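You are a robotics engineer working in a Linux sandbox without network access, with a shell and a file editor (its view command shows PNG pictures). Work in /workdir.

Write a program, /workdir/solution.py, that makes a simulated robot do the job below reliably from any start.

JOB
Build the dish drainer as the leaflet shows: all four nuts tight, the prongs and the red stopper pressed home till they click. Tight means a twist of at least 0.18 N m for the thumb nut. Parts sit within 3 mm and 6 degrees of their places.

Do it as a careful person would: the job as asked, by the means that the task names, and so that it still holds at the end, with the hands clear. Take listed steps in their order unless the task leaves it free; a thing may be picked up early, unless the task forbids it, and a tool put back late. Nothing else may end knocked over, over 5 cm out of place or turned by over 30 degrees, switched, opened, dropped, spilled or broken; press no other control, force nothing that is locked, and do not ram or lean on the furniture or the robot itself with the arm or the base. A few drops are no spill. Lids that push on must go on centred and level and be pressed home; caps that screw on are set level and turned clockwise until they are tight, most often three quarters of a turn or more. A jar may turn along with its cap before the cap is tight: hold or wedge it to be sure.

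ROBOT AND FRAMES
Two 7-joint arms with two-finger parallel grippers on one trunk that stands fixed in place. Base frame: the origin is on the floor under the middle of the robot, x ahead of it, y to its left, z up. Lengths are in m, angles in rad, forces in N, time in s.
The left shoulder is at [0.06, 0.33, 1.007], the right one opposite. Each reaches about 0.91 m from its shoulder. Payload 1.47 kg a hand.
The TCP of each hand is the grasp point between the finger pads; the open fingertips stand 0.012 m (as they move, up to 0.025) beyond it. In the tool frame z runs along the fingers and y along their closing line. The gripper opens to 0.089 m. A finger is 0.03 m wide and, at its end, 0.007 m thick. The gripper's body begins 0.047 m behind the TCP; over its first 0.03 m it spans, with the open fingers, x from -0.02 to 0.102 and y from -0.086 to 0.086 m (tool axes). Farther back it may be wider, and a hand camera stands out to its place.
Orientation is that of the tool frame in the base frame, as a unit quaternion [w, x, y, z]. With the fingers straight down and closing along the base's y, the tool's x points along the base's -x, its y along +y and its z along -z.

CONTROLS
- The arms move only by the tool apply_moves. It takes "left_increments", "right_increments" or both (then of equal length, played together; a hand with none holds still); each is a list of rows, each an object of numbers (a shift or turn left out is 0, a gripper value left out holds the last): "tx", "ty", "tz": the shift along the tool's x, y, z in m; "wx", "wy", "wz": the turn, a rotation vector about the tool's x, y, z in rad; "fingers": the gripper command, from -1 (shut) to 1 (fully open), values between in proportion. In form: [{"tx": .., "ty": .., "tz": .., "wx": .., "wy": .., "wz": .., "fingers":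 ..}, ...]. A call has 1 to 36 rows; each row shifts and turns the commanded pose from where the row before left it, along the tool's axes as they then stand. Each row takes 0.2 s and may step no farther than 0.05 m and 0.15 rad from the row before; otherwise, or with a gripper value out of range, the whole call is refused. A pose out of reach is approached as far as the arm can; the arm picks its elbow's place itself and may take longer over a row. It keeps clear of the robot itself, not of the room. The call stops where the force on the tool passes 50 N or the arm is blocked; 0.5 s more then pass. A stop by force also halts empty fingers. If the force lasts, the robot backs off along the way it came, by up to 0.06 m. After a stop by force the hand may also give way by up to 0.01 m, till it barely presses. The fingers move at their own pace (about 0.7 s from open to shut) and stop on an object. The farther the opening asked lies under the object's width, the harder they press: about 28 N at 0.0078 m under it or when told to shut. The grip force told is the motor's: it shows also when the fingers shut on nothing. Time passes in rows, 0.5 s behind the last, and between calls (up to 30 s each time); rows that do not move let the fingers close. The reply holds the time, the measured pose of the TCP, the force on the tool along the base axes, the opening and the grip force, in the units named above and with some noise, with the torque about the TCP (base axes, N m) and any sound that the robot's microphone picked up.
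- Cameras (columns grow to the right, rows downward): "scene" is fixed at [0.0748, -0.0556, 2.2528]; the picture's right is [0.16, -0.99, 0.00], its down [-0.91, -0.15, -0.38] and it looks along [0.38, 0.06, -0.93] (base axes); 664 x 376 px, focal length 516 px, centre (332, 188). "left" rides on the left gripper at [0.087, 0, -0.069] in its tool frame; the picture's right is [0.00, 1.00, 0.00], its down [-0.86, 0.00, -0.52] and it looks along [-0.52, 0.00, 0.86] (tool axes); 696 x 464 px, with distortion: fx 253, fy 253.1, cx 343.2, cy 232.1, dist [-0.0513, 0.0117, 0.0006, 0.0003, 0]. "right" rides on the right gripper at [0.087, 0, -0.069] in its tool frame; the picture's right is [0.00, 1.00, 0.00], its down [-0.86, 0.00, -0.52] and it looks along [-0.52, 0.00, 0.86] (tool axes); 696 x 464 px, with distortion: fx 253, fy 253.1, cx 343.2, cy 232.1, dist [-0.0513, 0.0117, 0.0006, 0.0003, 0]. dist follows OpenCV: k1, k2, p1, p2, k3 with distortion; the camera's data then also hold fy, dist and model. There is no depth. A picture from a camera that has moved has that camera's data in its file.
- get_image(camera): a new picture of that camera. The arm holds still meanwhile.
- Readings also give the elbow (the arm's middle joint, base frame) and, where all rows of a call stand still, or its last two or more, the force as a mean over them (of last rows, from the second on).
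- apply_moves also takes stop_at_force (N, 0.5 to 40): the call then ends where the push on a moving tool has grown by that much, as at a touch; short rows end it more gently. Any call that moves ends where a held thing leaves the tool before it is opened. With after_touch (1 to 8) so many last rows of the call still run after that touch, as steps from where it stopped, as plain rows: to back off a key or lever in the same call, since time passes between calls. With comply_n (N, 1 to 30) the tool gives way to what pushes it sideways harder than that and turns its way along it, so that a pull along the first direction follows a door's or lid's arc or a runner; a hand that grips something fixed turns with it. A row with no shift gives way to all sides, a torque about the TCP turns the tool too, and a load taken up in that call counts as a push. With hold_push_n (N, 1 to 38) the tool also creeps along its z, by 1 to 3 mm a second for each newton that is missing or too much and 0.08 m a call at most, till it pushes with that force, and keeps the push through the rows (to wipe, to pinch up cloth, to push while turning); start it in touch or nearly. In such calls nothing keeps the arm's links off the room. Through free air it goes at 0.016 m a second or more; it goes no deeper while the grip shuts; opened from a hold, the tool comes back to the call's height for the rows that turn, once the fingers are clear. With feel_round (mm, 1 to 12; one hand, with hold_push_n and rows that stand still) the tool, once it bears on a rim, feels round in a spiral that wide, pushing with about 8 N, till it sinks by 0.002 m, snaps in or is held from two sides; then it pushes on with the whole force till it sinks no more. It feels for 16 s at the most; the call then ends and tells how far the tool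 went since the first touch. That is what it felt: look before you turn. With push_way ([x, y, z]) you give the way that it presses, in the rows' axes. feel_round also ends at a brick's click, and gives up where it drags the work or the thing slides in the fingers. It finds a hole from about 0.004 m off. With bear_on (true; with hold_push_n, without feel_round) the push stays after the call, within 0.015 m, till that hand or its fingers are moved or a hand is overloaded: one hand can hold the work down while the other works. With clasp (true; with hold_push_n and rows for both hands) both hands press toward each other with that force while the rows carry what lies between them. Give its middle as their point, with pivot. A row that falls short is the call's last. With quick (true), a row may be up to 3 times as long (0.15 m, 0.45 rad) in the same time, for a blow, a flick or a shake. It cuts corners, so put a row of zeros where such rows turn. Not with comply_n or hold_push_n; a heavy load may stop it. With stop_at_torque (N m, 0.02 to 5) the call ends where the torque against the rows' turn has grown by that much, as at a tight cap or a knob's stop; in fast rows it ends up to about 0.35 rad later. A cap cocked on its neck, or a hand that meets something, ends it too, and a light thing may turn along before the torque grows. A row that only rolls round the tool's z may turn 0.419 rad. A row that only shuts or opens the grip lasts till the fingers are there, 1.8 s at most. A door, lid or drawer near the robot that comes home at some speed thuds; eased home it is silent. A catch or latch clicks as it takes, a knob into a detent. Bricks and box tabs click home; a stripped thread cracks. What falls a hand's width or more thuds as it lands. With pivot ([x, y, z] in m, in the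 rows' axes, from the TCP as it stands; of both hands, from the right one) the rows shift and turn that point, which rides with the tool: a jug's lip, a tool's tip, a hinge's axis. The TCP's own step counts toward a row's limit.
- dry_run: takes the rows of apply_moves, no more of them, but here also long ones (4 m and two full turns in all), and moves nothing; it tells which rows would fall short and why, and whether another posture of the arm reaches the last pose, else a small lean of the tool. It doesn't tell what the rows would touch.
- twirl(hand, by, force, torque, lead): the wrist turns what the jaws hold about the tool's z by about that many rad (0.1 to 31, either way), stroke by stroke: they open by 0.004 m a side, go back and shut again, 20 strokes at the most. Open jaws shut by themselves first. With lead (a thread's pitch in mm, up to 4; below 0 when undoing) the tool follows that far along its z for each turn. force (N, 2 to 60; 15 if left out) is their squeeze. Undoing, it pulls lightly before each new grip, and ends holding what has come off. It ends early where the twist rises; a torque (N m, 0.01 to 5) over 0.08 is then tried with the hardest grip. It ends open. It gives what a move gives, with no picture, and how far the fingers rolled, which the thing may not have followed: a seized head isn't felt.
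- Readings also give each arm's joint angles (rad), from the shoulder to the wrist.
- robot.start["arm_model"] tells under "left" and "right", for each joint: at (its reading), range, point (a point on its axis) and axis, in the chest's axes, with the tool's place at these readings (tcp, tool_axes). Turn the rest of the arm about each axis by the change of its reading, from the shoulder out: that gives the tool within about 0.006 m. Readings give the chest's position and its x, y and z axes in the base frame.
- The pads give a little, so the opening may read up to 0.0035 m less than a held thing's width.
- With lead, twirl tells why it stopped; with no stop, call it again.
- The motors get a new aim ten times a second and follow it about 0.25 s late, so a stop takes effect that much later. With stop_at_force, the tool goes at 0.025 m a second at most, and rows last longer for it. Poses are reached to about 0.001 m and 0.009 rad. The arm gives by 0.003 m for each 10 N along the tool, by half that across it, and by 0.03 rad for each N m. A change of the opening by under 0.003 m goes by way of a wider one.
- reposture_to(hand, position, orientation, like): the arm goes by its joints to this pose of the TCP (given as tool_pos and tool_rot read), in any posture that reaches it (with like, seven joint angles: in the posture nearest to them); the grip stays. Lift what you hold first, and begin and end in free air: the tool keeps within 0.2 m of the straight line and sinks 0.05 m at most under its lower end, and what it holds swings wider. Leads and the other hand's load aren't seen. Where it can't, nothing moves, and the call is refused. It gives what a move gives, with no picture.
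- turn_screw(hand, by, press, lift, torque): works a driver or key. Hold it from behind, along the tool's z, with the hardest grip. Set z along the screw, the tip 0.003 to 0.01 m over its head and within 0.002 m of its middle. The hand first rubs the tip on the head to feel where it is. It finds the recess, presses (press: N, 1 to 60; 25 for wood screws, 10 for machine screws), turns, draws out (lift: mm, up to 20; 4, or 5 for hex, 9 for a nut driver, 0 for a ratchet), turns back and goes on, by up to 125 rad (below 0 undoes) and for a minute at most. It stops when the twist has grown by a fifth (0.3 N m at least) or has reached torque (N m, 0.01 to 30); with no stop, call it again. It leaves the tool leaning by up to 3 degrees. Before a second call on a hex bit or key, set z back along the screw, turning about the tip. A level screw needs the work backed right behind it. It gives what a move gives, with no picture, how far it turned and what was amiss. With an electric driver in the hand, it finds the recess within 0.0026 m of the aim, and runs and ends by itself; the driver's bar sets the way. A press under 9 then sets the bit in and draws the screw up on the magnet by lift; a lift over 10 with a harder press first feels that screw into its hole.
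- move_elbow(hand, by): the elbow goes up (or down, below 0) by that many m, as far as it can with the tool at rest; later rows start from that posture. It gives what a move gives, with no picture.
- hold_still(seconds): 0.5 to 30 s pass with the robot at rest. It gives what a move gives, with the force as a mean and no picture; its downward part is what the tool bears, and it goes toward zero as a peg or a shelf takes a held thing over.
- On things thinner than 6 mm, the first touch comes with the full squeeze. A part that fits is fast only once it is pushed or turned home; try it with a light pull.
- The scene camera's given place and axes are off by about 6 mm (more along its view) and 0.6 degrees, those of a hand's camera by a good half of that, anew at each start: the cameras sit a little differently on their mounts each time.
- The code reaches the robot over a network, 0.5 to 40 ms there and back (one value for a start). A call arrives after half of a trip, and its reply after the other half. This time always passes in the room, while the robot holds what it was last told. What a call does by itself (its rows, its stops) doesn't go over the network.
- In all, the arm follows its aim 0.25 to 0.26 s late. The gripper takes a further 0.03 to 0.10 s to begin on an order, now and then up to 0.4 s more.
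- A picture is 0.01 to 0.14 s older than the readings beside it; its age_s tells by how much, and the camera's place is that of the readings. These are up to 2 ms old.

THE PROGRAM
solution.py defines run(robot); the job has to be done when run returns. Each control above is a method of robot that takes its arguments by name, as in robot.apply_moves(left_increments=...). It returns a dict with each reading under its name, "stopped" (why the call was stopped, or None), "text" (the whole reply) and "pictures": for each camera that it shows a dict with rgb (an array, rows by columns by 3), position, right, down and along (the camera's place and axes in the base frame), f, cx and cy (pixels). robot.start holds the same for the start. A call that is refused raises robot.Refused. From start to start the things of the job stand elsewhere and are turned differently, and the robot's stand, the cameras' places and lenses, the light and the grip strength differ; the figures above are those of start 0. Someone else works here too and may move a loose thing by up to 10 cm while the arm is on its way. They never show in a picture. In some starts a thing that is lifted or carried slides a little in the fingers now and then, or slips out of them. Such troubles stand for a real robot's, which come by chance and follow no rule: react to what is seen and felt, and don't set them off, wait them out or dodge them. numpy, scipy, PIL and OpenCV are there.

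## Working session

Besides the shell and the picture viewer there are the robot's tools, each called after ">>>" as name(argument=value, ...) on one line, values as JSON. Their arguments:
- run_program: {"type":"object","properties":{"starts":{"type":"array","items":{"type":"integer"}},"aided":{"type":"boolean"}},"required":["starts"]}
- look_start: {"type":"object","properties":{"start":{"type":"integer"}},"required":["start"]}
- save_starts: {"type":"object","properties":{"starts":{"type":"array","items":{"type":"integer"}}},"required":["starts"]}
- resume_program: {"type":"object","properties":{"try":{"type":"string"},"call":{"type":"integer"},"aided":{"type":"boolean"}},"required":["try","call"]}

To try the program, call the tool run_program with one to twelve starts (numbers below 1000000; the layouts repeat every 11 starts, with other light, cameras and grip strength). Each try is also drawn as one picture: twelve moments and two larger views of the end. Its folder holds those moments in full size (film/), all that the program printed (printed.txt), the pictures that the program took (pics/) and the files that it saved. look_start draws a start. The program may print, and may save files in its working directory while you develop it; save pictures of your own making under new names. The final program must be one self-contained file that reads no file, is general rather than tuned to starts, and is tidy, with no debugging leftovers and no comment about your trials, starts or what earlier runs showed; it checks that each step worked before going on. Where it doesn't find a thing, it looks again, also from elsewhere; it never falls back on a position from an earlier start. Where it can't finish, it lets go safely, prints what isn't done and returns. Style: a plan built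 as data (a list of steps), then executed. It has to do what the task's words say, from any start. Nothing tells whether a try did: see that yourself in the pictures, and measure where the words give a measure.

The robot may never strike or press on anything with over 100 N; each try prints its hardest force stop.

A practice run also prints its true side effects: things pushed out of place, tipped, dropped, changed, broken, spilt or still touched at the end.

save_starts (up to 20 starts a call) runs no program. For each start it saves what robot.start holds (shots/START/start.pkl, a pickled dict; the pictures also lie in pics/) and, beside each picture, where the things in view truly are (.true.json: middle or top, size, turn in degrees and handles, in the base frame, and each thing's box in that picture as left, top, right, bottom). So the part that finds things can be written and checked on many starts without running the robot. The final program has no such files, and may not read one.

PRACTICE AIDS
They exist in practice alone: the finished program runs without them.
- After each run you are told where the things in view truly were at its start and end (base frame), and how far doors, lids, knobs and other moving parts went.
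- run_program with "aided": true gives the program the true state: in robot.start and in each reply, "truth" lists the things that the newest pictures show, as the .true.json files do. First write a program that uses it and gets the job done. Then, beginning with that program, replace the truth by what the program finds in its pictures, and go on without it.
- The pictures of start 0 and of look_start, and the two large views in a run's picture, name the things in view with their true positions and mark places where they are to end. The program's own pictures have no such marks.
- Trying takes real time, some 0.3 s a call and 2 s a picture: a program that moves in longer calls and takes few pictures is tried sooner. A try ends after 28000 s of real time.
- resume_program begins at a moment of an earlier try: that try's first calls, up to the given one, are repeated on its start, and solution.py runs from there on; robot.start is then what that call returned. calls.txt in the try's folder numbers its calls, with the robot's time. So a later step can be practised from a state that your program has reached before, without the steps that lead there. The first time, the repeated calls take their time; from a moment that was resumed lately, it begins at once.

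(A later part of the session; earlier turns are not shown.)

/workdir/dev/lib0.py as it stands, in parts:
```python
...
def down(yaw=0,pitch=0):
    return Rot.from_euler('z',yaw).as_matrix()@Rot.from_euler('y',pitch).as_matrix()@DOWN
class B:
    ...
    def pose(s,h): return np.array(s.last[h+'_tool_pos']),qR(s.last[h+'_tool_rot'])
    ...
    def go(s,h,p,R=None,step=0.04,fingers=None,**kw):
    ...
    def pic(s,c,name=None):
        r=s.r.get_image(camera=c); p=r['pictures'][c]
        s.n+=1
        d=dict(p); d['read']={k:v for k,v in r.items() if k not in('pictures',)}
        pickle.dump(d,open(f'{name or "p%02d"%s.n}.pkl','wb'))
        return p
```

View /workdir/tmp/a.png

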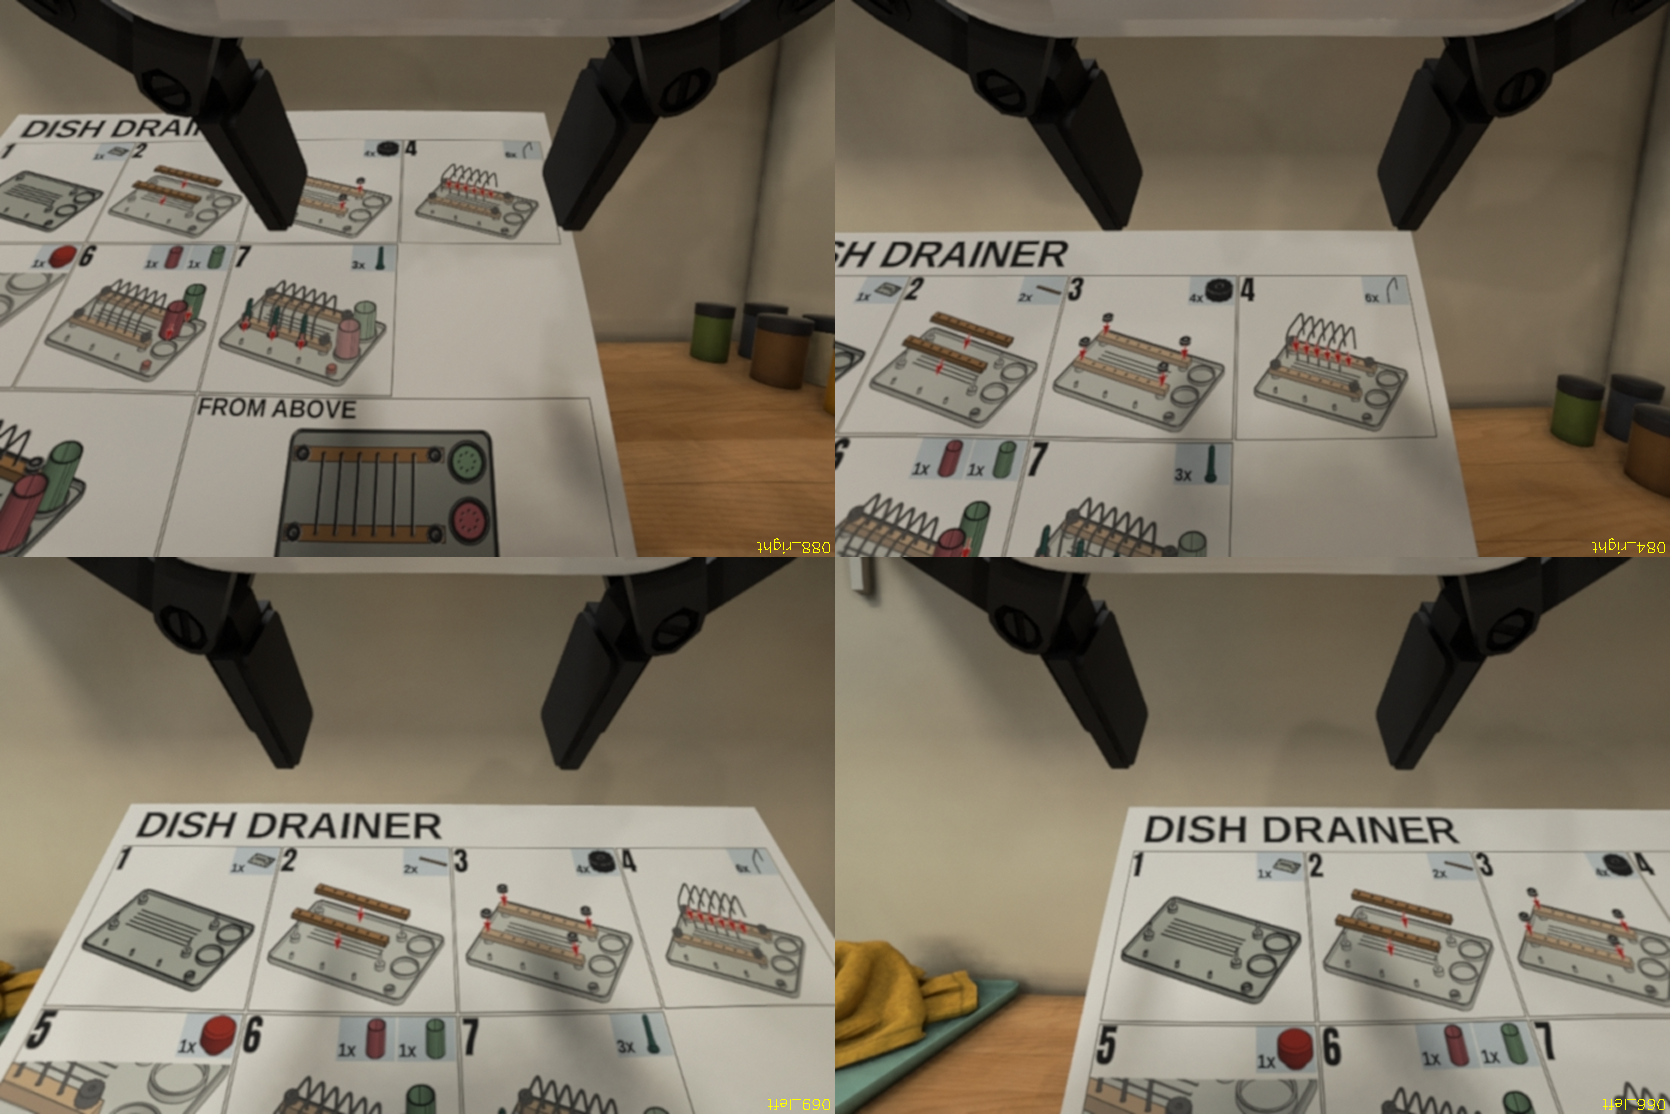

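```bash
cd /workdir; cat > dev/e3.py <<'E'
CAM=np.array([0.087,0,-0.069])
import time
def run(robot):
    b=B(robot)
    def tool(yaw,pitch,lean=0):
        return Rot.from_euler('y',-lean).as_matrix()@down(yaw,pitch)
    def look(h,target,dist,R):
        a=R@np.array([-0.5166,0,0.8563])
        c=np.array(target)-a*dist
        p0,R0=b.pose(h)
        rows=b.rows(p0,R0,c-R@CAM,R,0.045,0.145)+[{}]
        b.last=robot.apply_moves(**{h+'_increments':rows}); b.pic(h)
        p1,R1=b.pose(h)
        print(b.n,np.round(p1-(c-R@CAM),3),p1,b.last[h+'_joint angles'],b.last['stopped'],[ (k,v) for k,v in b.last.items() if 'reach' in k or 'allow' in k])
    h='left'
    T=[0.46,0.06,0.745]
    b.go('right',[0.35,-0.35,1.05])
    for yaw,pitch,d,dy in ((0,0,0.33,0.2),(0,0.5,0.27,0),(0.8,0.3,0.26,0),(1.57,0.0,0.26,0),(1.57,0.5,0.22,-0.08),(1.57,0.5,0.22,0.08),(2.3,0.2,0.25,0),(3.14,0,0.25,0),(3.14,0.5,0.22,0),(3.14,0.5,0.21,-0.1),(3.14,0.5,0.21,0.1),(3.14,-0.5,0.24,0),(3.9,0,0.25,0),(4.7,0,0.25,0),(4.7,0.5,0.27,0.26),(3.14,0.5,0.25,0.26)):
        look(h,np.add(T,[0,dy,0]),d,tool(yaw,pitch))
    b.go('left',[0.4,0.45,1.05])
    h='right'
    T=[0.47,-0.26,0.78]
    for yaw,pitch,d,dy in ((0,0,0.3,0.1),(-0.1,0.5,0.24,0),(-0.8,0.3,0.24,0),(-1.57,0.0,0.24,0),(-1.57,-0.4,0.27,-0.05),(-1.57,0.5,0.22,0),(-2.3,0.2,0.24,0),(-3.14,0,0.24,0),(-3.14,0.5,0.22,0),(-3.14,-0.4,0.27,0),(-3.9,0,0.25,0),(-4.7,0,0.25,0),(-4.7,-0.5,0.27,0.08)):
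        look(h,np.add(T,[0,dy,0]),d,tool(yaw,pitch))
E
cat dev/lib0.py dev/e3.py > solution.py
```

```text
(no output)
```

>>> run_program(starts=[7,18,29], aided=true)

```text
start 7: the program ran to its end; ended at 57 s after 60 calls; force stops 0; side effects: none; picture: runs/005_start7/film.png
truly, at the start (base frame, m): drainer base middle [0.448, 0.062, 0.764], turned -89.0 degrees; beech rail middle [0.395, 0.3, 0.752], turned 0.0 degrees; beech rail middle [0.395, 0.355, 0.752], turned 0.0 degrees; plate hoop middle [0.47, -0.166, 0.791], turned -90.0 degrees; plate hoop middle [0.47, -0.205, 0.791], turned -90.0 degrees; plate hoop middle [0.47, -0.243, 0.791], turned -90.0 degrees; plate hoop middle [0.47, -0.281, 0.791], turned -90.0 degrees; plate hoop middle [0.47, -0.318, 0.791], turned -90.0 degrees; plate hoop middle [0.47, -0.356, 0.791], turned -90.0 degrees; cutlery cup middle [0.529, -0.443, 0.784], turned 177.0 degrees; cutlery cup middle [0.352, -0.269, 0.788], turned -169.0 degrees; thumb nut middle [0.363, 0.413, 0.752], turned -44.0 degrees; thumb nut middle [0.675, 0.434, 0.748], turned 108.0 degrees; thumb nut middle [0.21, 0.205, 0.748], turned -88.0 degrees; thumb nut middle [0.265, 0.582, 0.748], turned -57.0 degrees; glass prong middle [0.219, 0.353, 0.783], turned -17.0 degrees
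truly, at the end (base frame, m): drainer base middle [0.448, 0.062, 0.764], turned -89.0 degrees; beech rail middle [0.395, 0.3, 0.752], turned 0.0 degrees; beech rail middle [0.395, 0.355, 0.752], turned 0.0 degrees; plate hoop middle [0.47, -0.166, 0.791], turned -90.0 degrees; plate hoop middle [0.47, -0.205, 0.791], turned -90.0 degrees; plate hoop middle [0.47, -0.243, 0.791], turned -90.0 degrees; plate hoop middle [0.47, -0.281, 0.791], turned -90.0 degrees; plate hoop middle [0.47, -0.318, 0.791], turned -90.0 degrees; plate hoop middle [0.47, -0.356, 0.791], turned -90.0 degrees; cutlery cup middle [0.529, -0.443, 0.784], turned 177.0 degrees; cutlery cup middle [0.352, -0.269, 0.788], turned -169.0 degrees; thumb nut middle [0.363, 0.413, 0.752], turned -44.0 degrees; thumb nut middle [0.675, 0.434, 0.748], turned 108.0 degrees; thumb nut middle [0.21, 0.205, 0.748], turned -88.0 degrees; thumb nut middle [0.265, 0.582, 0.748], turned -57.0 degrees; glass prong middle [0.219, 0.353, 0.783], turned -17.0 degrees
e [("left joints allow a turn about the tool's z of", [2.967, -3.84])]
go left [0.4  0.45 1.05] err [-1.4 -1.  -1.2] [0. 0. 0.] [-0.2, 0.6, 0.4] [2.316, 0.812, -2.85, 2.595, 0.586, 0.976, -0.82] 33.8
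17 [-0.    -0.001  0.001] [ 0.4019 -0.1609  0.9687] [0.665, -0.298, -0.19, 2.337, -0.063, 1.101, -2.63] None [("right joints allow a turn about the tool's z of", [5.934, -0.524])]
18 [-0.001 -0.     0.001] [ 0.5023 -0.2636  0.919 ] [0.435, 0.401, -0.405, 1.67, 0.216, 1.604, -3.065] None [("right joints allow a turn about the tool's z of", [6.283, 0.0])]
19 [ 0.    -0.    -0.001] [ 0.4739 -0.2637  0.9204] [0.501, 0.037, -0.461, 2.124, 0.255, 1.196, -2.424] None [("right joints allow a turn about the tool's z of", [5.411, -0.524])]
20 [ 0. -0. -0.] [ 0.4701 -0.2233  0.9162] [0.557, -0.094, -0.297, 2.295, -0.033, 0.937, -1.29] None [("right joints allow a turn about the tool's z of", [4.363, -1.745])]
21 [0.    0.001 0.001] [ 0.47   -0.1971  0.9101] [0.646, 0.073, -0.162, 2.129, -0.375, 1.159, -0.901] None [("right joints allow a turn about the tool's z of", [3.84, -2.094])]
22 [-0.    -0.002 -0.   ] [ 0.4696 -0.2956  0.8975] [0.405, -0.049, -0.546, 2.342, 0.565, 1.0, -2.059] None [("right joints allow a turn about the tool's z of", [5.061, -0.873])]
23 [ 0.     0.002 -0.001] [ 0.4761 -0.2513  0.9202] [0.363, -0.202, -0.222, 2.443, 0.122, 0.744, -0.778] None [("right joints allow a turn about the tool's z of", [3.84, -3.142])]
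24 [-0. -0.  0.] [ 0.5066 -0.2604  0.917 ] [0.295, 0.003, -0.14, 2.187, 0.0, 0.956, 0.152] None [("right joints allow a turn about the tool's z of", [2.793, -3.142])]
25 [ 0.001 -0.    -0.001] [ 0.4374 -0.2605  0.897 ] [0.168, -0.436, -0.009, 2.883, -0.384, 0.211, 0.511] None [("right joints allow a turn about the tool's z of", [3.665, -4.189])]
26 [-0.001  0.001 -0.   ] [ 0.5806 -0.2593  0.9086] [0.258, 0.59, -0.201, 1.375, 0.14, 1.59, 0.038] None [("right joints allow a turn about the tool's z of", [3.316, -3.316])]
27 [-0.001 -0.    -0.   ] [ 0.4991 -0.289   0.9249] [0.387, -0.051, -0.291, 2.224, -0.016, 0.963, 0.86] None [("right joints allow a turn about the tool's z of", [2.094, -3.84])]
28 [0.001 0.    0.   ] [ 0.4713 -0.3019  0.9253] [0.323, -0.145, -0.248, 2.32, -0.044, 0.963, 1.665] None [("right joints allow a turn about the tool's z of", [1.396, -5.411])]
29 [0.001 0.001 0.   ] [ 0.4724 -0.3033  0.8975] [0.274, -0.028, -0.438, 2.321, 0.571, 1.023, 1.049] None [("right joints allow a turn about the tool's z of", [1.92, -4.014])]

start 18: the program ran to its end; ended at 59 s after 60 calls; force stops 0; side effects: none; picture: runs/005_start18/film.png
truly, at the start (base frame, m): drainer base middle [0.448, 0.062, 0.764], turned -89.0 degrees; beech rail middle [0.395, 0.3, 0.752], turned 0.0 degrees; beech rail middle [0.395, 0.355, 0.752], turned 0.0 degrees; plate hoop middle [0.47, -0.166, 0.791], turned -90.0 degrees; plate hoop middle [0.47, -0.205, 0.791], turned -90.0 degrees; plate hoop middle [0.47, -0.243, 0.791], turned -90.0 degrees; plate hoop middle [0.47, -0.281, 0.791], turned -90.0 degrees; plate hoop middle [0.47, -0.318, 0.791], turned -90.0 degrees; plate hoop middle [0.47, -0.356, 0.791], turned -90.0 degrees; cutlery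 cup middle [0.529, -0.443, 0.784], turned 177.0 degrees; cutlery cup middle [0.352, -0.269, 0.788], turned -169.0 degrees; thumb nut middle [0.363, 0.413, 0.752], turned -44.0 degrees; thumb nut middle [0.675, 0.434, 0.748], turned 108.0 degrees; thumb nut middle [0.21, 0.205, 0.748], turned -88.0 degrees; thumb nut middle [0.265, 0.582, 0.748], turned -57.0 degrees; glass prong middle [0.219, 0.353, 0.783], turned -17.0 degrees
truly, at the end (base frame, m): drainer base middle [0.448, 0.062, 0.764], turned -89.0 degrees; beech rail middle [0.395, 0.3, 0.752], turned 0.0 degrees; beech rail middle [0.395, 0.355, 0.752], turned 0.0 degrees; plate hoop middle [0.47, -0.166, 0.791], turned -90.0 degrees; plate hoop middle [0.47, -0.205, 0.791], turned -90.0 degrees; plate hoop middle [0.47, -0.243, 0.791], turned -90.0 degrees; plate hoop middle [0.47, -0.281, 0.791], turned -90.0 degrees; plate hoop middle [0.47, -0.318, 0.791], turned -90.0 degrees; plate hoop middle [0.47, -0.356, 0.791], turned -90.0 degrees; cutlery cup middle [0.352, -0.269, 0.788], turned -169.0 degrees; thumb nut middle [0.363, 0.413, 0.752], turned -44.0 degrees; thumb nut middle [0.675, 0.434, 0.748], turned 108.0 degrees; thumb nut middle [0.21, 0.205, 0.748], turned -88.0 degrees; thumb nut middle [0.265, 0.582, 0.748], turned -57.0 degrees; glass prong middle [0.219, 0.353, 0.783], turned -17.0 degrees; glass prong middle [0.424, 0.493, 0.787], turned 125.0 degrees
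the tool's z of", [2.967, -3.84])]
go left [0.4  0.45 1.05] err [-1.9  0.8 -2.7] [-0.0014 -0.0044 -0.0024] [0.2, 0.3, 0.8] [2.316, 0.817, -2.848, 2.606, 0.592, 0.962, -0.829] 34.4
17 [-0.002 -0.001 -0.002] [ 0.4005 -0.1611  0.9661] [1.377, -0.447, -0.819, 2.334, -0.353, 1.15, -2.381] None [("right joints allow a turn about the tool's z of", [5.76, -1.222])]
18 [ 0.001  0.    -0.001] [ 0.5042 -0.2631  0.9164] [0.391, 0.407, -0.353, 1.663, 0.202, 1.599, -3.061] None [("right joints allow a turn about the tool's z of", [6.283, 0.0])]
19 [-0.001  0.002  0.002] [ 0.4727 -0.2615  0.9236] [0.454, 0.026, -0.407, 2.126, 0.25, 1.199, -2.41] None [("right joints allow a turn about the tool's z of", [5.411, -0.524])]
20 [ 0.001 -0.001  0.002] [ 0.4708 -0.224   0.9185] [0.508, -0.098, -0.251, 2.295, -0.03, 0.937, -1.299] None [("right joints allow a turn about the tool's z of", [4.363, -1.745])]
21 [-0.    -0.    -0.001] [ 0.4695 -0.1987  0.9082] [0.599, 0.079, -0.117, 2.129, -0.379, 1.161, -0.895] None [("right joints allow a turn about the tool's z of", [3.84, -2.094])]
22 [ 0.001  0.    -0.001] [ 0.4706 -0.2936  0.8961] [0.354, -0.044, -0.492, 2.344, 0.578, 0.995, -2.066] None [("right joints allow a turn about the tool's z of", [5.061, -0.873])]
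23 [-0.001  0.    -0.   ] [ 0.4752 -0.2527  0.921 ] [0.319, -0.204, -0.182, 2.443, 0.133, 0.75, -0.801] None [("right joints allow a turn about the tool's z of", [4.014, -3.142])]
24 [-0.    -0.001 -0.   ] [ 0.5068 -0.261   0.9164] [0.248, 0.005, -0.094, 2.187, -0.002, 0.956, 0.161] None [("right joints allow a turn about the tool's z of", [2.793, -3.142])]
25 [-0.001 -0.001  0.001] [ 0.4355 -0.2609  0.8982] [0.159, -0.45, 0.003, 2.894, -0.353, 0.208, 0.487] None [("right joints allow a turn about the tool's z of", [3.665, -4.189])]
26 [0.004 0.    0.   ] [ 0.5853 -0.2598  0.9094] [0.237, 0.604, -0.176, 1.347, 0.126, 1.599, 0.044] None [("right joints allow a turn about the tool's z of", [3.316, -3.316])]
27 [-0.002  0.002 -0.002] [ 0.4981 -0.2874  0.923 ] [0.368, -0.047, -0.269, 2.224, -0.017, 0.965, 0.871] None [("right joints allow a turn about the tool's z of", [2.094, -3.84])]
28 [-0.001  0.     0.002] [ 0.4699 -0.3018  0.9268] [0.304, -0.15, -0.229, 2.323, -0.042, 0.967, 1.66] None [("right joints allow a turn about the tool's z of", [1.396, -5.411])]
29 [-0. -0. -0.] [ 0.4711 -0.3042  0.8967] [0.257, -0.03, -0.424, 2.327, 0.576, 1.021, 1.037] None [("right joints allow a turn about the tool's z of", [1.92, -4.014])]

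start 29: the program ran to its end; ended at 59 s after 60 calls; force stops 0; side effects: none; picture: runs/005_start29/film.png
truly, at the start (base frame, m): drainer base middle [0.448, 0.062, 0.764], turned -89.0 degrees; beech rail middle [0.395, 0.3, 0.752], turned 0.0 degrees; beech rail middle [0.395, 0.355, 0.752], turned 0.0 degrees; plate hoop middle [0.47, -0.167, 0.791], turned -90.0 degrees; plate hoop middle [0.47, -0.205, 0.791], turned -90.0 degrees; plate hoop middle [0.47, -0.243, 0.791], turned -90.0 degrees; plate hoop middle [0.47, -0.281, 0.791], turned -90.0 degrees; plate hoop middle [0.47, -0.319, 0.791], turned -90.0 degrees; plate hoop middle [0.47, -0.357, 0.791], turned -90.0 degrees; cutlery cup middle [0.529, -0.443, 0.784], turned 177.0 degrees; cutlery cup middle [0.352, -0.269, 0.788], turned -169.0 degrees; thumb nut middle [0.363, 0.413, 0.752], turned -44.0 degrees; thumb nut middle [0.675, 0.434, 0.748], turned 108.0 degrees; thumb nut middle [0.21, 0.205, 0.748], turned -88.0 degrees; thumb nut middle [0.266, 0.582, 0.748], turned -57.0 degrees; glass prong middle [0.219, 0.353, 0.783], turned -17.0 degrees
truly, at the end (base frame, m): drainer base middle [0.448, 0.062, 0.764], turned -89.0 degrees; beech rail middle [0.395, 0.3, 0.752], turned 0.0 degrees; beech rail middle [0.395, 0.355, 0.752], turned 0.0 degrees; plate hoop middle [0.47, -0.167, 0.791], turned -90.0 degrees; plate hoop middle [0.47, -0.205, 0.791], turned -90.0 degrees; plate hoop middle [0.47, -0.243, 0.791], turned -90.0 degrees; plate hoop middle [0.47, -0.281, 0.791], turned -90.0 degrees; plate hoop middle [0.47, -0.319, 0.791], turned -90.0 degrees; plate hoop middle [0.47, -0.357, 0.791], turned -90.0 degrees; cutlery cup middle [0.529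, -0.443, 0.784], turned 177.0 degrees; cutlery cup middle [0.352, -0.269, 0.788], turned -169.0 degrees; thumb nut middle [0.363, 0.413, 0.752], turned -44.0 degrees; thumb nut middle [0.675, 0.434, 0.748], turned 108.0 degrees; thumb nut middle [0.21, 0.205, 0.748], turned -88.0 degrees; thumb nut middle [0.266, 0.582, 0.748], turned -57.0 degrees; glass prong middle [0.219, 0.353, 0.783], turned -17.0 degrees
 z of", [2.967, -3.84])]
go left [0.4  0.45 1.05] err [-1.1  1.9  1.9] [-0.     -0.0019  0.    ] [-0.9, 0.1, -0.4] [2.313, 0.806, -2.857, 2.585, 0.586, 0.979, -0.833] 34.4
17 [0.001 0.001 0.003] [ 0.403  -0.1587  0.9704] [0.946, -0.323, -0.442, 2.327, -0.152, 1.114, -2.55] None [("right joints allow a turn about the tool's z of", [5.76, -0.524])]
18 [-0.004 -0.003 -0.003] [ 0.4993 -0.2662  0.9147] [0.398, 0.387, -0.358, 1.696, 0.194, 1.583, -3.061] None [("right joints allow a turn about the tool's z of", [6.283, 0.0])]
19 [ 0.001  0.003 -0.001] [ 0.4745 -0.2605  0.9204] [0.456, 0.04, -0.408, 2.119, 0.255, 1.199, -2.41] None [("right joints allow a turn about the tool's z of", [5.411, -0.524])]
20 [ 0.002 -0.001  0.001] [ 0.4719 -0.2238  0.9171] [0.515, -0.091, -0.258, 2.29, -0.026, 0.937, -1.302] None [("right joints allow a turn about the tool's z of", [4.363, -1.745])]
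21 [0.001 0.001 0.001] [ 0.4706 -0.1979  0.9097] [0.607, 0.077, -0.126, 2.128, -0.38, 1.159, -0.895] None [("right joints allow a turn about the tool's z of", [3.84, -2.094])]
22 [-0.001 -0.001  0.   ] [ 0.4689 -0.2953  0.8976] [0.368, -0.047, -0.511, 2.342, 0.569, 1.005, -2.061] None [("right joints allow a turn about the tool's z of", [5.061, -0.873])]
23 [-0.001 -0.    -0.002] [ 0.4755 -0.2532  0.9192] [0.332, -0.202, -0.199, 2.445, 0.138, 0.744, -0.806] None [("right joints allow a turn about the tool's z of", [4.014, -3.142])]
24 [-0.     0.001 -0.   ] [ 0.5065 -0.2594  0.9162] [0.264, 0.002, -0.105, 2.194, -0.007, 0.948, 0.166] None [("right joints allow a turn about the tool's z of", [2.793, -3.142])]
25 [ 0.    -0.     0.001] [ 0.4362 -0.2601  0.8984] [0.175, -0.443, -0.012, 2.88, -0.37, 0.227, 0.499] None [("right joints allow a turn about the tool's z of", [3.665, -4.189])]
26 [-0.     0.     0.001] [ 0.5814 -0.2596  0.9098] [0.257, 0.588, -0.197, 1.374, 0.134, 1.588, 0.045] None [("right joints allow a turn about the tool's z of", [3.316, -3.316])]
27 [-0.    -0.    -0.001] [ 0.5002 -0.2891  0.9245] [0.382, -0.044, -0.288, 2.217, -0.01, 0.969, 0.857] None [("right joints allow a turn about the tool's z of", [2.094, -3.84])]
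28 [ 0.002 -0.001  0.   ] [ 0.4723 -0.3031  0.9253] [0.319, -0.141, -0.246, 2.316, -0.042, 0.963, 1.656] None [("right joints allow a turn about the tool's z of", [1.396, -4.712])]
29 [-0.     0.001 -0.   ] [ 0.4711 -0.3029  0.8969] [0.276, -0.033, -0.436, 2.327, 0.565, 1.018, 1.047] None [("right joints allow a turn about the tool's z of", [1.92, -4.014])]
```

```bash
cd /workdir; ls -la --time-style=full-iso runs/*/printed.txt solution.py
```

```text
-rw-r--r-- 1 agent agent 6485 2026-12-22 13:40:59.988499369 +0000 runs/003_start0/printed.txt
-rw-r--r-- 1 agent agent 6619 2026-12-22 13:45:48.777148921 +0000 runs/004_start0/printed.txt
-rw-r--r-- 1 agent agent 5552 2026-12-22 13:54:14.320463696 +0000 runs/005_start18/printed.txt
-rw-r--r-- 1 agent agent 5409 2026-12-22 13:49:01.530848340 +0000 runs/005_start29/printed.txt
-rw-r--r-- 1 agent agent 5354 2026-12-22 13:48:55.766743956 +0000 runs/005_start7/printed.txt
-rw-r--r-- 1 agent agent 3338 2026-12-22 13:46:30.108288149 +0000 solution.py
```

```bash
cd /workdir; cat > dev/pk.py <<'E'
import pickle,glob,numpy as np,cv2
def load(d): return [pickle.load(open(f,'rb')) for f in sorted(glob.glob(d+'/p*.pkl'))]
def mont(ims,cols,out,sc=1,labels=None):
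    ims=[cv2.resize(m,None,fx=sc,fy=sc,interpolation=cv2.INTER_CUBIC if sc>1 else cv2.INTER_AREA) for m in ims]
    ims=[m if m.ndim==3 else cv2.cvtColor(m,cv2.COLOR_GRAY2RGB) for m in ims]
    H=max(m.shape[0] for m in ims);W=max(m.shape[1] for m in ims)
    rows=(len(ims)+cols-1)//cols
    o=np.zeros((rows*H,cols*W,3),np.uint8)
    for i,m in enumerate(ims):
        m=np.ascontiguousarray(m); cv2.putText(m,str(labels[i] if labels is not None else i),(3,14),0,0.5,(255,255,0),1)
        o[i//cols*H:i//cols*H+m.shape[0],i%cols*W:i%cols*W+m.shape[1]]=m
    cv2.imwrite(out,o[...,::-1])
E
cd dev; python3 -c "
from pk import *
a=load('../runs/005_start7');b=load('../runs/005_start18');c=load('../runs/005_start29')
mont([x[i]['rgb'] for i in (0,8,15,23) for x in (a,b,c)],3,'../tmp/a.png',0.7)
for x in (a,b,c): print({k:v for k,v in x[0].items() if k not in ('rgb','read')})
"
```

```text
{'position': array([0.2892, 0.2599, 1.0274]), 'right': array([3.0e-04, 1.0e+00, 1.9e-03]), 'down': array([ 0.8566, -0.0012,  0.516 ]), 'along': array([ 0.516 ,  0.0014, -0.8566]), 'f': 253.0, 'cx': 343.2, 'cy': 232.1, 'fy': 253.1, 'dist': array([-0.0513,  0.0117,  0.0006,  0.0003,  0.    ]), 'model': 'radial', 'age_s': 0.081}
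{'position': array([0.2907, 0.261 , 1.028 ]), 'right': array([-8.0e-04,  1.0e+00,  1.2e-03]), 'down': array([0.8541, 0.    , 0.5201]), 'along': array([ 0.5201,  0.0014, -0.8541]), 'f': 253.0, 'cx': 343.2, 'cy': 232.1, 'fy': 253.1, 'dist': array([-0.0513,  0.0117,  0.0006,  0.0003,  0.    ]), 'model': 'radial', 'age_s': 0.076}
{'position': array([0.2883, 0.2638, 1.0283]), 'right': array([3.e-04, 1.e+00, 2.e-04]), 'down': array([ 8.569e-01, -4.000e-04,  5.153e-01]), 'along': array([ 5.153e-01, -1.000e-04, -8.569e-01]), 'f': 253.0, 'cx': 343.2, 'cy': 232.1, 'fy': 253.1, 'dist': array([-0.0513,  0.0117,  0.0006,  0.0003,  0.    ]), 'model': 'radial', 'age_s': 0.031}
```

View /workdir/tmp/a.png

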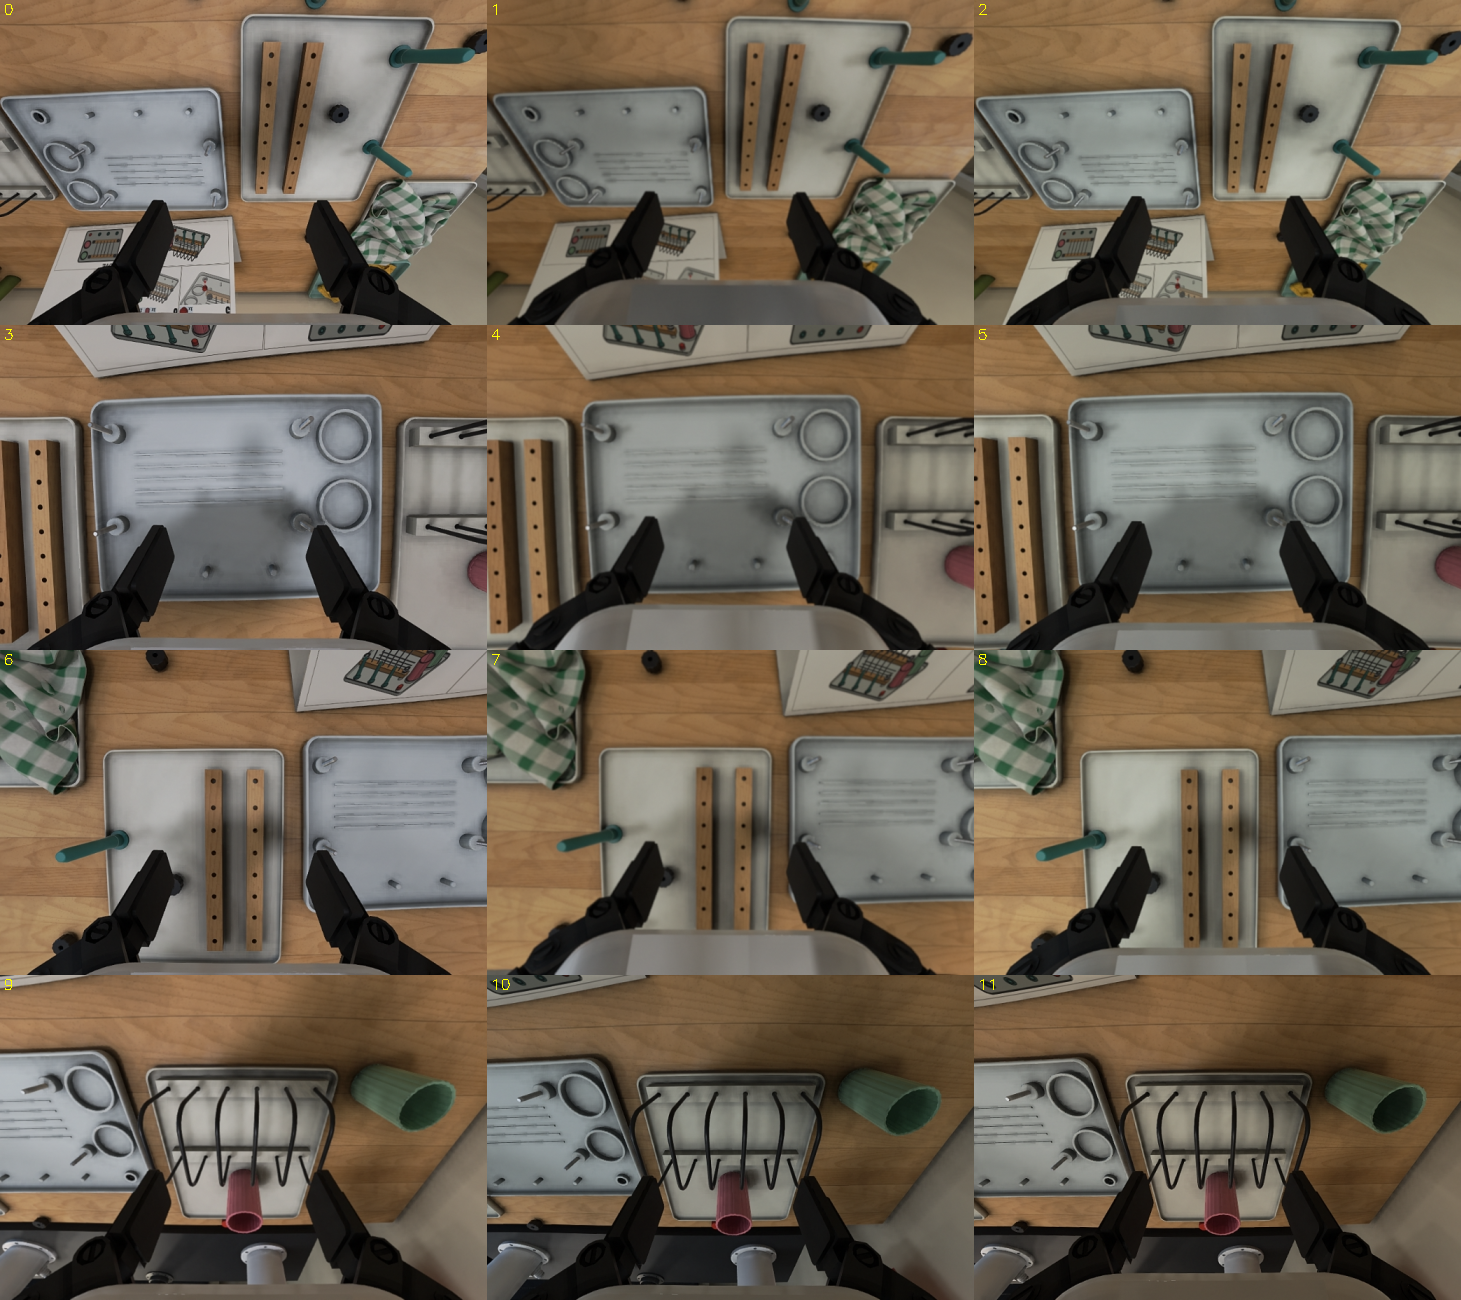

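```bash
cd /workdir/dev; cat > cal0.py <<'E'
import numpy as np,cv2,pickle,time
from pk import *
from scipy.spatial.transform import Rotation as Rot
from scipy.optimize import least_squares
def qR(q): return Rot.from_quat([q[1],q[2],q[3],q[0]]).as_matrix()
class View:
    def __init__(s,p,mount):
        s.p=p; s.rgb=p['rgb']; s.mount=mount
        s.R0=Rot.from_matrix(np.c_[p['right'],p['down'],p['along']]).as_matrix(); s.c0=np.array(p['position'])
        s.K=np.array([[p['f'],0,p['cx']],[0,p.get('fy',p['f']),p['cy']],[0,0,1]]); s.D=np.array(p.get('dist',np.zeros(5)))
        s.K[:2,2]+=OFF
    def frame(s,m=None):
        m=s.mount if m is None else m
        return s.c0+s.R0@m[:3], s.R0@Rot.from_rotvec(m[3:6]).as_matrix()
    def proj(s,P):
        c,R=s.frame(); q=(np.asarray(P)-c)@R
        z=np.maximum(q[...,2],1e-3); x=q[...,0]/z;y=q[...,1]/z; r2=np.minimum(x*x+y*y,5)
        k1,k2,p1,p2,k3=s.D; g=1+r2*(k1+r2*(k2+r2*k3))
        m=s.mount
        u=(x*g+2*p1*x*y+p2*(r2+2*x*x))*s.K[0,0]*(1+m[6])+s.K[0,2]+m[7]; v=(y*g+p1*(r2+2*y*y)+2*p2*x*y)*s.K[1,1]*(1+m[6])+s.K[1,2]+m[8]
        return np.stack([u,v],-1)
    def rays(s,uv,m=None):
        m=s.mount if m is None else m
        K=s.K.copy();K[0,0]*=1+m[6];K[1,1]*=1+m[6];K[:2,2]+=m[7:9]
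        D=s.D.copy()
        n=cv2.undistortPointsIter(np.asarray(uv,float).reshape(-1,1,2),K,D,None,None,(3,30,1e-7)).reshape(-1,2)
        c,R=s.frame(m); d=np.c_[n,np.ones(len(n))]@R.T
        return c,d/np.linalg.norm(d,axis=1)[:,None]
    def at(s,uv,z):
        c,d=s.rays(uv); return c+d*((z-c[2])/d[:,2])[:,None]
OFF=0
HAND=np.zeros((464,696),np.uint8)
cv2.fillPoly(HAND,[np.array([[0,420],[110,345],[195,255],[270,255],[270,350],[250,380],[430,380],[410,350],[410,255],[485,255],[580,345],[696,420],[696,464],[0,464]])],1)
def ortho(v,x0,y0,nx,ny,z,res=0.001,img=None):
    X,Y=np.meshgrid(x0+np.arange(nx)*res,y0+np.arange(ny)*res)
    P=np.stack([X,Y,np.full_like(X,z)],-1)
    uv=v.proj(P).astype(np.float32)
    im=cv2.remap(v.rgb if img is None else img,uv,None,cv2.INTER_LINEAR)
    ok=cv2.remap(1-HAND,uv,None,cv2.INTER_NEAREST)
    c,R=v.frame(); d=P-c
    ok&=(np.hypot(d[...,0],d[...,1])<1.3*-d[...,2])
    return im,ok
def tracks(vs,ctr,z=0.74,search=16,half=10,nf=120):
    x0,y0=ctr[0]-0.35,ctr[1]-0.45
    O=[]
    for v in vs:
        im,ok=ortho(v,x0,y0,700,900,z)
        g=np.log(cv2.cvtColor(im,cv2.COLOR_RGB2GRAY).astype(np.float32)+10)
        g=cv2.GaussianBlur(g,(0,0),1.0)-cv2.GaussianBlur(g,(0,0),5)
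        O.append((g,cv2.erode(ok,np.ones((2*half+9,)*2,np.uint8),borderValue=0)))
    T=[];taken=np.ones((900,700),np.uint8); m=half+search
    taken[:m+1]=0;taken[-m-1:]=0;taken[:,:m+1]=0;taken[:,-m-1:]=0
    for i,(g,ok) in enumerate(O):
        pts=cv2.goodFeaturesToTrack(g,nf,0.001,10,mask=ok&taken,blockSize=11)
        if pts is None: continue
        for u,w in pts.reshape(-1,2).astype(int):
            cv2.circle(taken,(int(u),int(w)),8,0,-1)
            tp=g[w-half:w+half+1,u-half:u+half+1]; tr={i:(u,w)}
            for j,(g2,ok2) in enumerate(O):
                if j==i or not ok2[w,u]: continue
                r=cv2.matchTemplate(g2[w-m:w+m+1,u-m:u+m+1],tp,cv2.TM_CCOEFF_NORMED)
                _,s,_,(a,b)=cv2.minMaxLoc(r)
                if s<0.85 or not(0<a<2*search and 0<b<2*search): continue
                n=r[b-1:b+2,a-1:a+2].astype(float)
                H=np.array([[n[1,0]-2*n[1,1]+n[1,2],(n[2,2]+n[0,0]-n[0,2]-n[2,0])/4],[0,n[0,1]-2*n[1,1]+n[2,1]]]);H[1,0]=H[0,1]
                if np.linalg.eigvalsh(H)[1]>-0.03: continue
                d=-np.linalg.solve(H,[(n[1,2]-n[1,0])/2,(n[2,1]-n[0,1])/2])
                tr[j]=(u+a-search+d[0],w+b-search+d[1])
            if len(tr)>=3: T.append(tr)
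    UV=np.zeros((len(vs),len(T),2));W=np.zeros((len(vs),len(T)))
    for k,tr in enumerate(T):
        for j,(u,w) in tr.items(): UV[j,k]=(u,w);W[j,k]=1
    for j,v in enumerate(vs):
        UV[j]=v.proj(np.c_[x0+UV[j,:,0]*1e-3,y0+UV[j,:,1]*1e-3,np.full(len(T),z)]); UV[j][W[j]==0]=300
    return UV,W
def solve(vs,UV,W,m0,intr=False):
    sig=np.array([.004]*3+[.007]*3+([.02,5,5] if intr else [1e-6,1e-4,1e-4]))
    def tri(m):
        cd=[v.rays(uv,m) for v,uv in zip(vs,UV)]
        C=np.array([c for c,d in cd]);D=np.array([d for c,d in cd])
        M=(np.eye(3)-D[...,None]*D[...,None,:])*W[...,None,None]
        P=np.linalg.solve(M.sum(0)+1e-9*np.eye(3),np.einsum('vnij,vj->ni',M,C)[...,None])[...,0]
        E=P-C[:,None]; E/=np.linalg.norm(E,axis=2)[...,None]
        return P,(E-D)*253
    def f(x):
        return np.r_[tri(x*sig)[1][W>0].ravel()/0.3,x]
    r=least_squares(f,m0/sig*(sig>1e-3),loss='cauchy',max_nfev=30)
    m=r.x*sig; P,E=tri(m)
    return m,P,np.linalg.norm(E,axis=2)
if __name__=='__main__':
  np.set_printoptions(precision=2,suppress=True,linewidth=200)
  out={}
  for st in (7,18,29):
    ps=load(f'../runs/005_start{st}')
    for h,sl,ctr in (('left',slice(0,16),(0.46,0.1)),('right',slice(16,29),(0.47,-0.26))):
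        m=np.zeros(9); vs=[View(p,m) for p in ps[sl]]
        t=time.time()
        for it in range(2):
            UV,W=tracks(vs,ctr,search=(16,8)[it]); m[:],P,E=solve(vs,UV,W,m)
        print(st,h,m[:6]*1000,len(P),'med',np.median(E[W>0]),'z',np.percentile(P[:,2],[10,25,50])*1000,round(time.time()-t,1))
        print('   per view',np.array([np.median(e[w>0]) for e,w in zip(E,W)]))
        out[st,h]=m.copy()
        m2,P,E=solve(vs,UV,W,m,True); print('   intr',m2[:7]*1000,m2[7:],np.median(E[W>0]),np.percentile(P[:,2],[10,25,50])*1000)
  pickle.dump(out,open('cal.pkl','wb'))
  A=[];T=[]
  for p in ps[:16]:
    R=qR(p['read']['left_tool_rot']); T.append(R.T@(p['position']-p['read']['left_tool_pos'])); A.append(R.T@p['along'])
  print(np.mean(T,0)*1000,np.std(T,0)*1000,np.mean(A,0)*1000,np.std(A,0)*1000)
E
python3 cal0.py
```

```text
7 left [ 0.79 -1.67  1.62  2.78 -2.64 -2.78] 133 med 0.15517992051257676 z [739.86 740.22 741.27] 5.7
   per view [0.11 0.12 0.13 0.1  0.13 0.21 0.24 0.17 0.23 0.16 0.29 0.57 0.29 0.16  nan 0.39]
   intr [ 0.73 -2.15  1.86  3.67 -2.58 -2.92 -0.63] [-0.04 -0.74] 0.15949478556507973 [739.82 740.25 741.33]
7 right [ 1.1   0.59  3.89 -7.56  4.24 -1.24] 197 med 0.17797805343496403 z [739.65 739.83 740.02] 5.2
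   per view [0.3  0.2  0.19 0.16 0.22 0.23 0.11 0.16 0.17 0.38 0.14 0.1  0.38]
   intr [ 0.8   0.22  5.06 -5.11  3.93 -0.78 -4.47] [-0.39 -1.03] 0.17288036135257498 [739.77 739.9  740.12]
18 left [ 0.84  2.42 -9.31  6.38  2.86 -6.69] 100 med 0.30474688324972043 z [739.72 740.15 740.78] 5.2
   per view [0.28 0.34 0.26 0.22 0.54 0.25 0.53 0.45 0.17 0.27 0.21 0.13 0.22 0.34  nan 0.19]
   intr [-0.68  3.27 -8.49  5.15  1.58 -6.43 -3.83] [-1.99  1.15] 0.26572476614579826 [739.75 740.07 741.11]
18 right [-0.04 -3.06 -0.74 -1.66 -4.17  2.25] 167 med 0.19032088148534307 z [739.38 740.39 740.69] 4.9
   per view [0.15 0.17 0.14 0.31 0.22 0.21 0.16 0.17 0.16 0.15 0.19 0.29 0.17]
   intr [-0.43 -3.59 -1.1  -0.88 -4.95  2.76  1.32] [-0.64 -0.69] 0.17918956998517072 [739.31 740.2  740.54]
29 left [-0.39 -0.64 -2.68 -1.76 -0.    0.67] 124 med 0.1465158130610574 z [739.68 739.88 740.19] 4.5
   per view [0.1  0.11 0.18 0.27 0.12 0.13 0.08 0.23 0.17 0.16 0.23 0.12 0.27 0.12  nan 0.13]
   intr [-0.46 -0.93 -3.3  -1.35 -0.03  0.58  2.95] [-0.09 -0.39] 0.1401363371534847 [739.51 739.83 740.15]
29 right [-1.82  0.5  -1.45  5.9   0.8   2.96] 169 med 0.13997190823132905 z [740.05 740.45 740.76] 4.3
   per view [0.13 0.12 0.12 0.12 0.14 0.2  0.22 0.12 0.11 0.21 0.18 0.1  0.23]
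   intr [-1.96  0.06 -1.47  6.74  0.54  3.15  0.18] [-0.22 -0.63] 0.14144871059590802 [740.1  740.36 740.68]
numpy/_core/fromnumeric.py:3860: RuntimeWarning: Mean of empty slice.
  return _methods._mean(a, axis=axis, dtype=dtype,
numpy/_core/_methods.py:144: RuntimeWarning: invalid value encountered in scalar divide
  ret = ret.dtype.type(ret / rcount)
Traceback (most recent call last):
  File "/workdir/dev/cal0.py", line 107, in <module>
    R=qR(p['read']['left_tool_rot']); T.append(R.T@(p['position']-p['read']['left_tool_pos'])); A.append(R.T@p['along'])
         ~~~~~~~~~^^^^^^^^^^^^^^^^^
KeyError: 'left_tool_rot'
```

```bash
cd /workdir/dev; sed -i 's/^OFF=0/OFF=-0.5/; s/nf=120/nf=200/; s/s<0.85/s<0.8/; s/>-0.03/>-0.02/' cal0.py; python3 - <<'E'
import re
s=open('cal0.py').read(); s=s[:s.index("  A=[];T=[]")]; s=s.replace("        print('   per view'","        0 and print('   per view'"); open('cal0.py','w').write(s)
E
python3 cal0.py 2>/dev/null; python3 - <<'E'
from cal0 import *
A=[];T=[]
for i in range(20):
    d=pickle.load(open(f'../shots/{i}/start.pkl','rb'))
    for h in ('left','right'):
        p=d['pictures'][h]; R=qR(d[h+'_tool_rot']); T.append(R.T@(p['position']-d[h+'_tool_pos'])); A.append(np.r_[R.T@p['along'],R.T@p['right']])
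print(np.mean(T,0)*1000,np.std(T,0)*1000,np.mean(A,0)*1000,np.std(A,0)*1000)
cal=pickle.load(open('cal.pkl','rb'))
ps=load('../runs/005_start7'); vs=[View(p,cal[7,'left' if i<16 else 'right']) for i,p in enumerate(ps)]
ims=[]
for i in (3,7,9,10):
    im,ok=ortho(vs[i],0.448-0.14,0.062-0.19,560,760,0.744,0.0005); ims.append(np.ascontiguousarray(im.transpose(1,0,2)[::-1,::-1]))
mont(ims,2,'../tmp/a.png')
E
```

```text
7 left [ 0.46 -1.99  1.77  3.32 -3.04 -2.91] 229 med 0.19441433110646802 z [739.59 740.13 741.3 ] 5.1
   intr [ 0.77 -2.27  2.16  3.93 -2.7  -2.94 -1.59] [ 0.44 -0.45] 0.18996720109450585 [739.63 740.16 741.41]
7 right [ 0.68  0.35  3.68 -6.54  3.93 -0.88] 352 med 0.17600387992780722 z [739.61 739.74 739.96] 4.4
   intr [ 0.71  0.31  4.51 -5.32  4.   -0.8  -2.9 ] [ 0.05 -0.38] 0.1785650982999973 [739.71 739.85 740.06]
18 left [ 0.44  2.05 -9.31  6.9   2.52 -6.5 ] 241 med 0.345378037701975 z [739.48 740.21 741.67] 5.2
   intr [-0.26  2.72 -8.62  5.86  1.87 -6.33 -3.48] [-0.95  0.93] 0.3285355952135818 [739.53 740.25 741.89]
18 right [-0.35 -3.38 -0.58 -0.83 -4.68  2.31] 368 med 0.18452208868861225 z [739.31 740.27 740.59] 5.4
   intr [-0.5  -3.62 -1.09 -0.97 -5.    2.52  1.77] [-0.25 -0.17] 0.18349598207757017 [739.22 740.15 740.48]
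29 left [-0.79 -0.99 -2.52 -1.17 -0.23  0.53] 245 med 0.1745158786238202 z [739.45 739.82 740.37] 6.0
   intr [-0.46 -0.94 -3.28 -1.5  -0.05  0.63  3.5 ] [0.42 0.16] 0.17132660442040096 [739.36 739.72 740.16]
29 right [-2.14  0.21 -1.65  6.84  0.21  3.25] 335 med 0.16028713263530417 z [740.13 740.41 740.67] 4.7
   intr [-1.88  0.1  -1.43  7.19  0.56  2.98 -0.17] [ 0.35 -0.19] 0.1616971908648252 [740.13 740.42 740.7 ]
[ 8.67396003e+01 -1.47999602e-02 -6.93730011e+01] [0.31796702 0.3609212  0.28350506] [-5.16976613e+02  4.17759967e-01  8.55992484e+02  3.79929855e-01
  9.99999965e+02 -2.52644965e-01] [8.26276093e-01 9.00848763e-01 5.06956735e-01 9.87288178e-01
 3.60242613e-04 8.75691544e-01]
```

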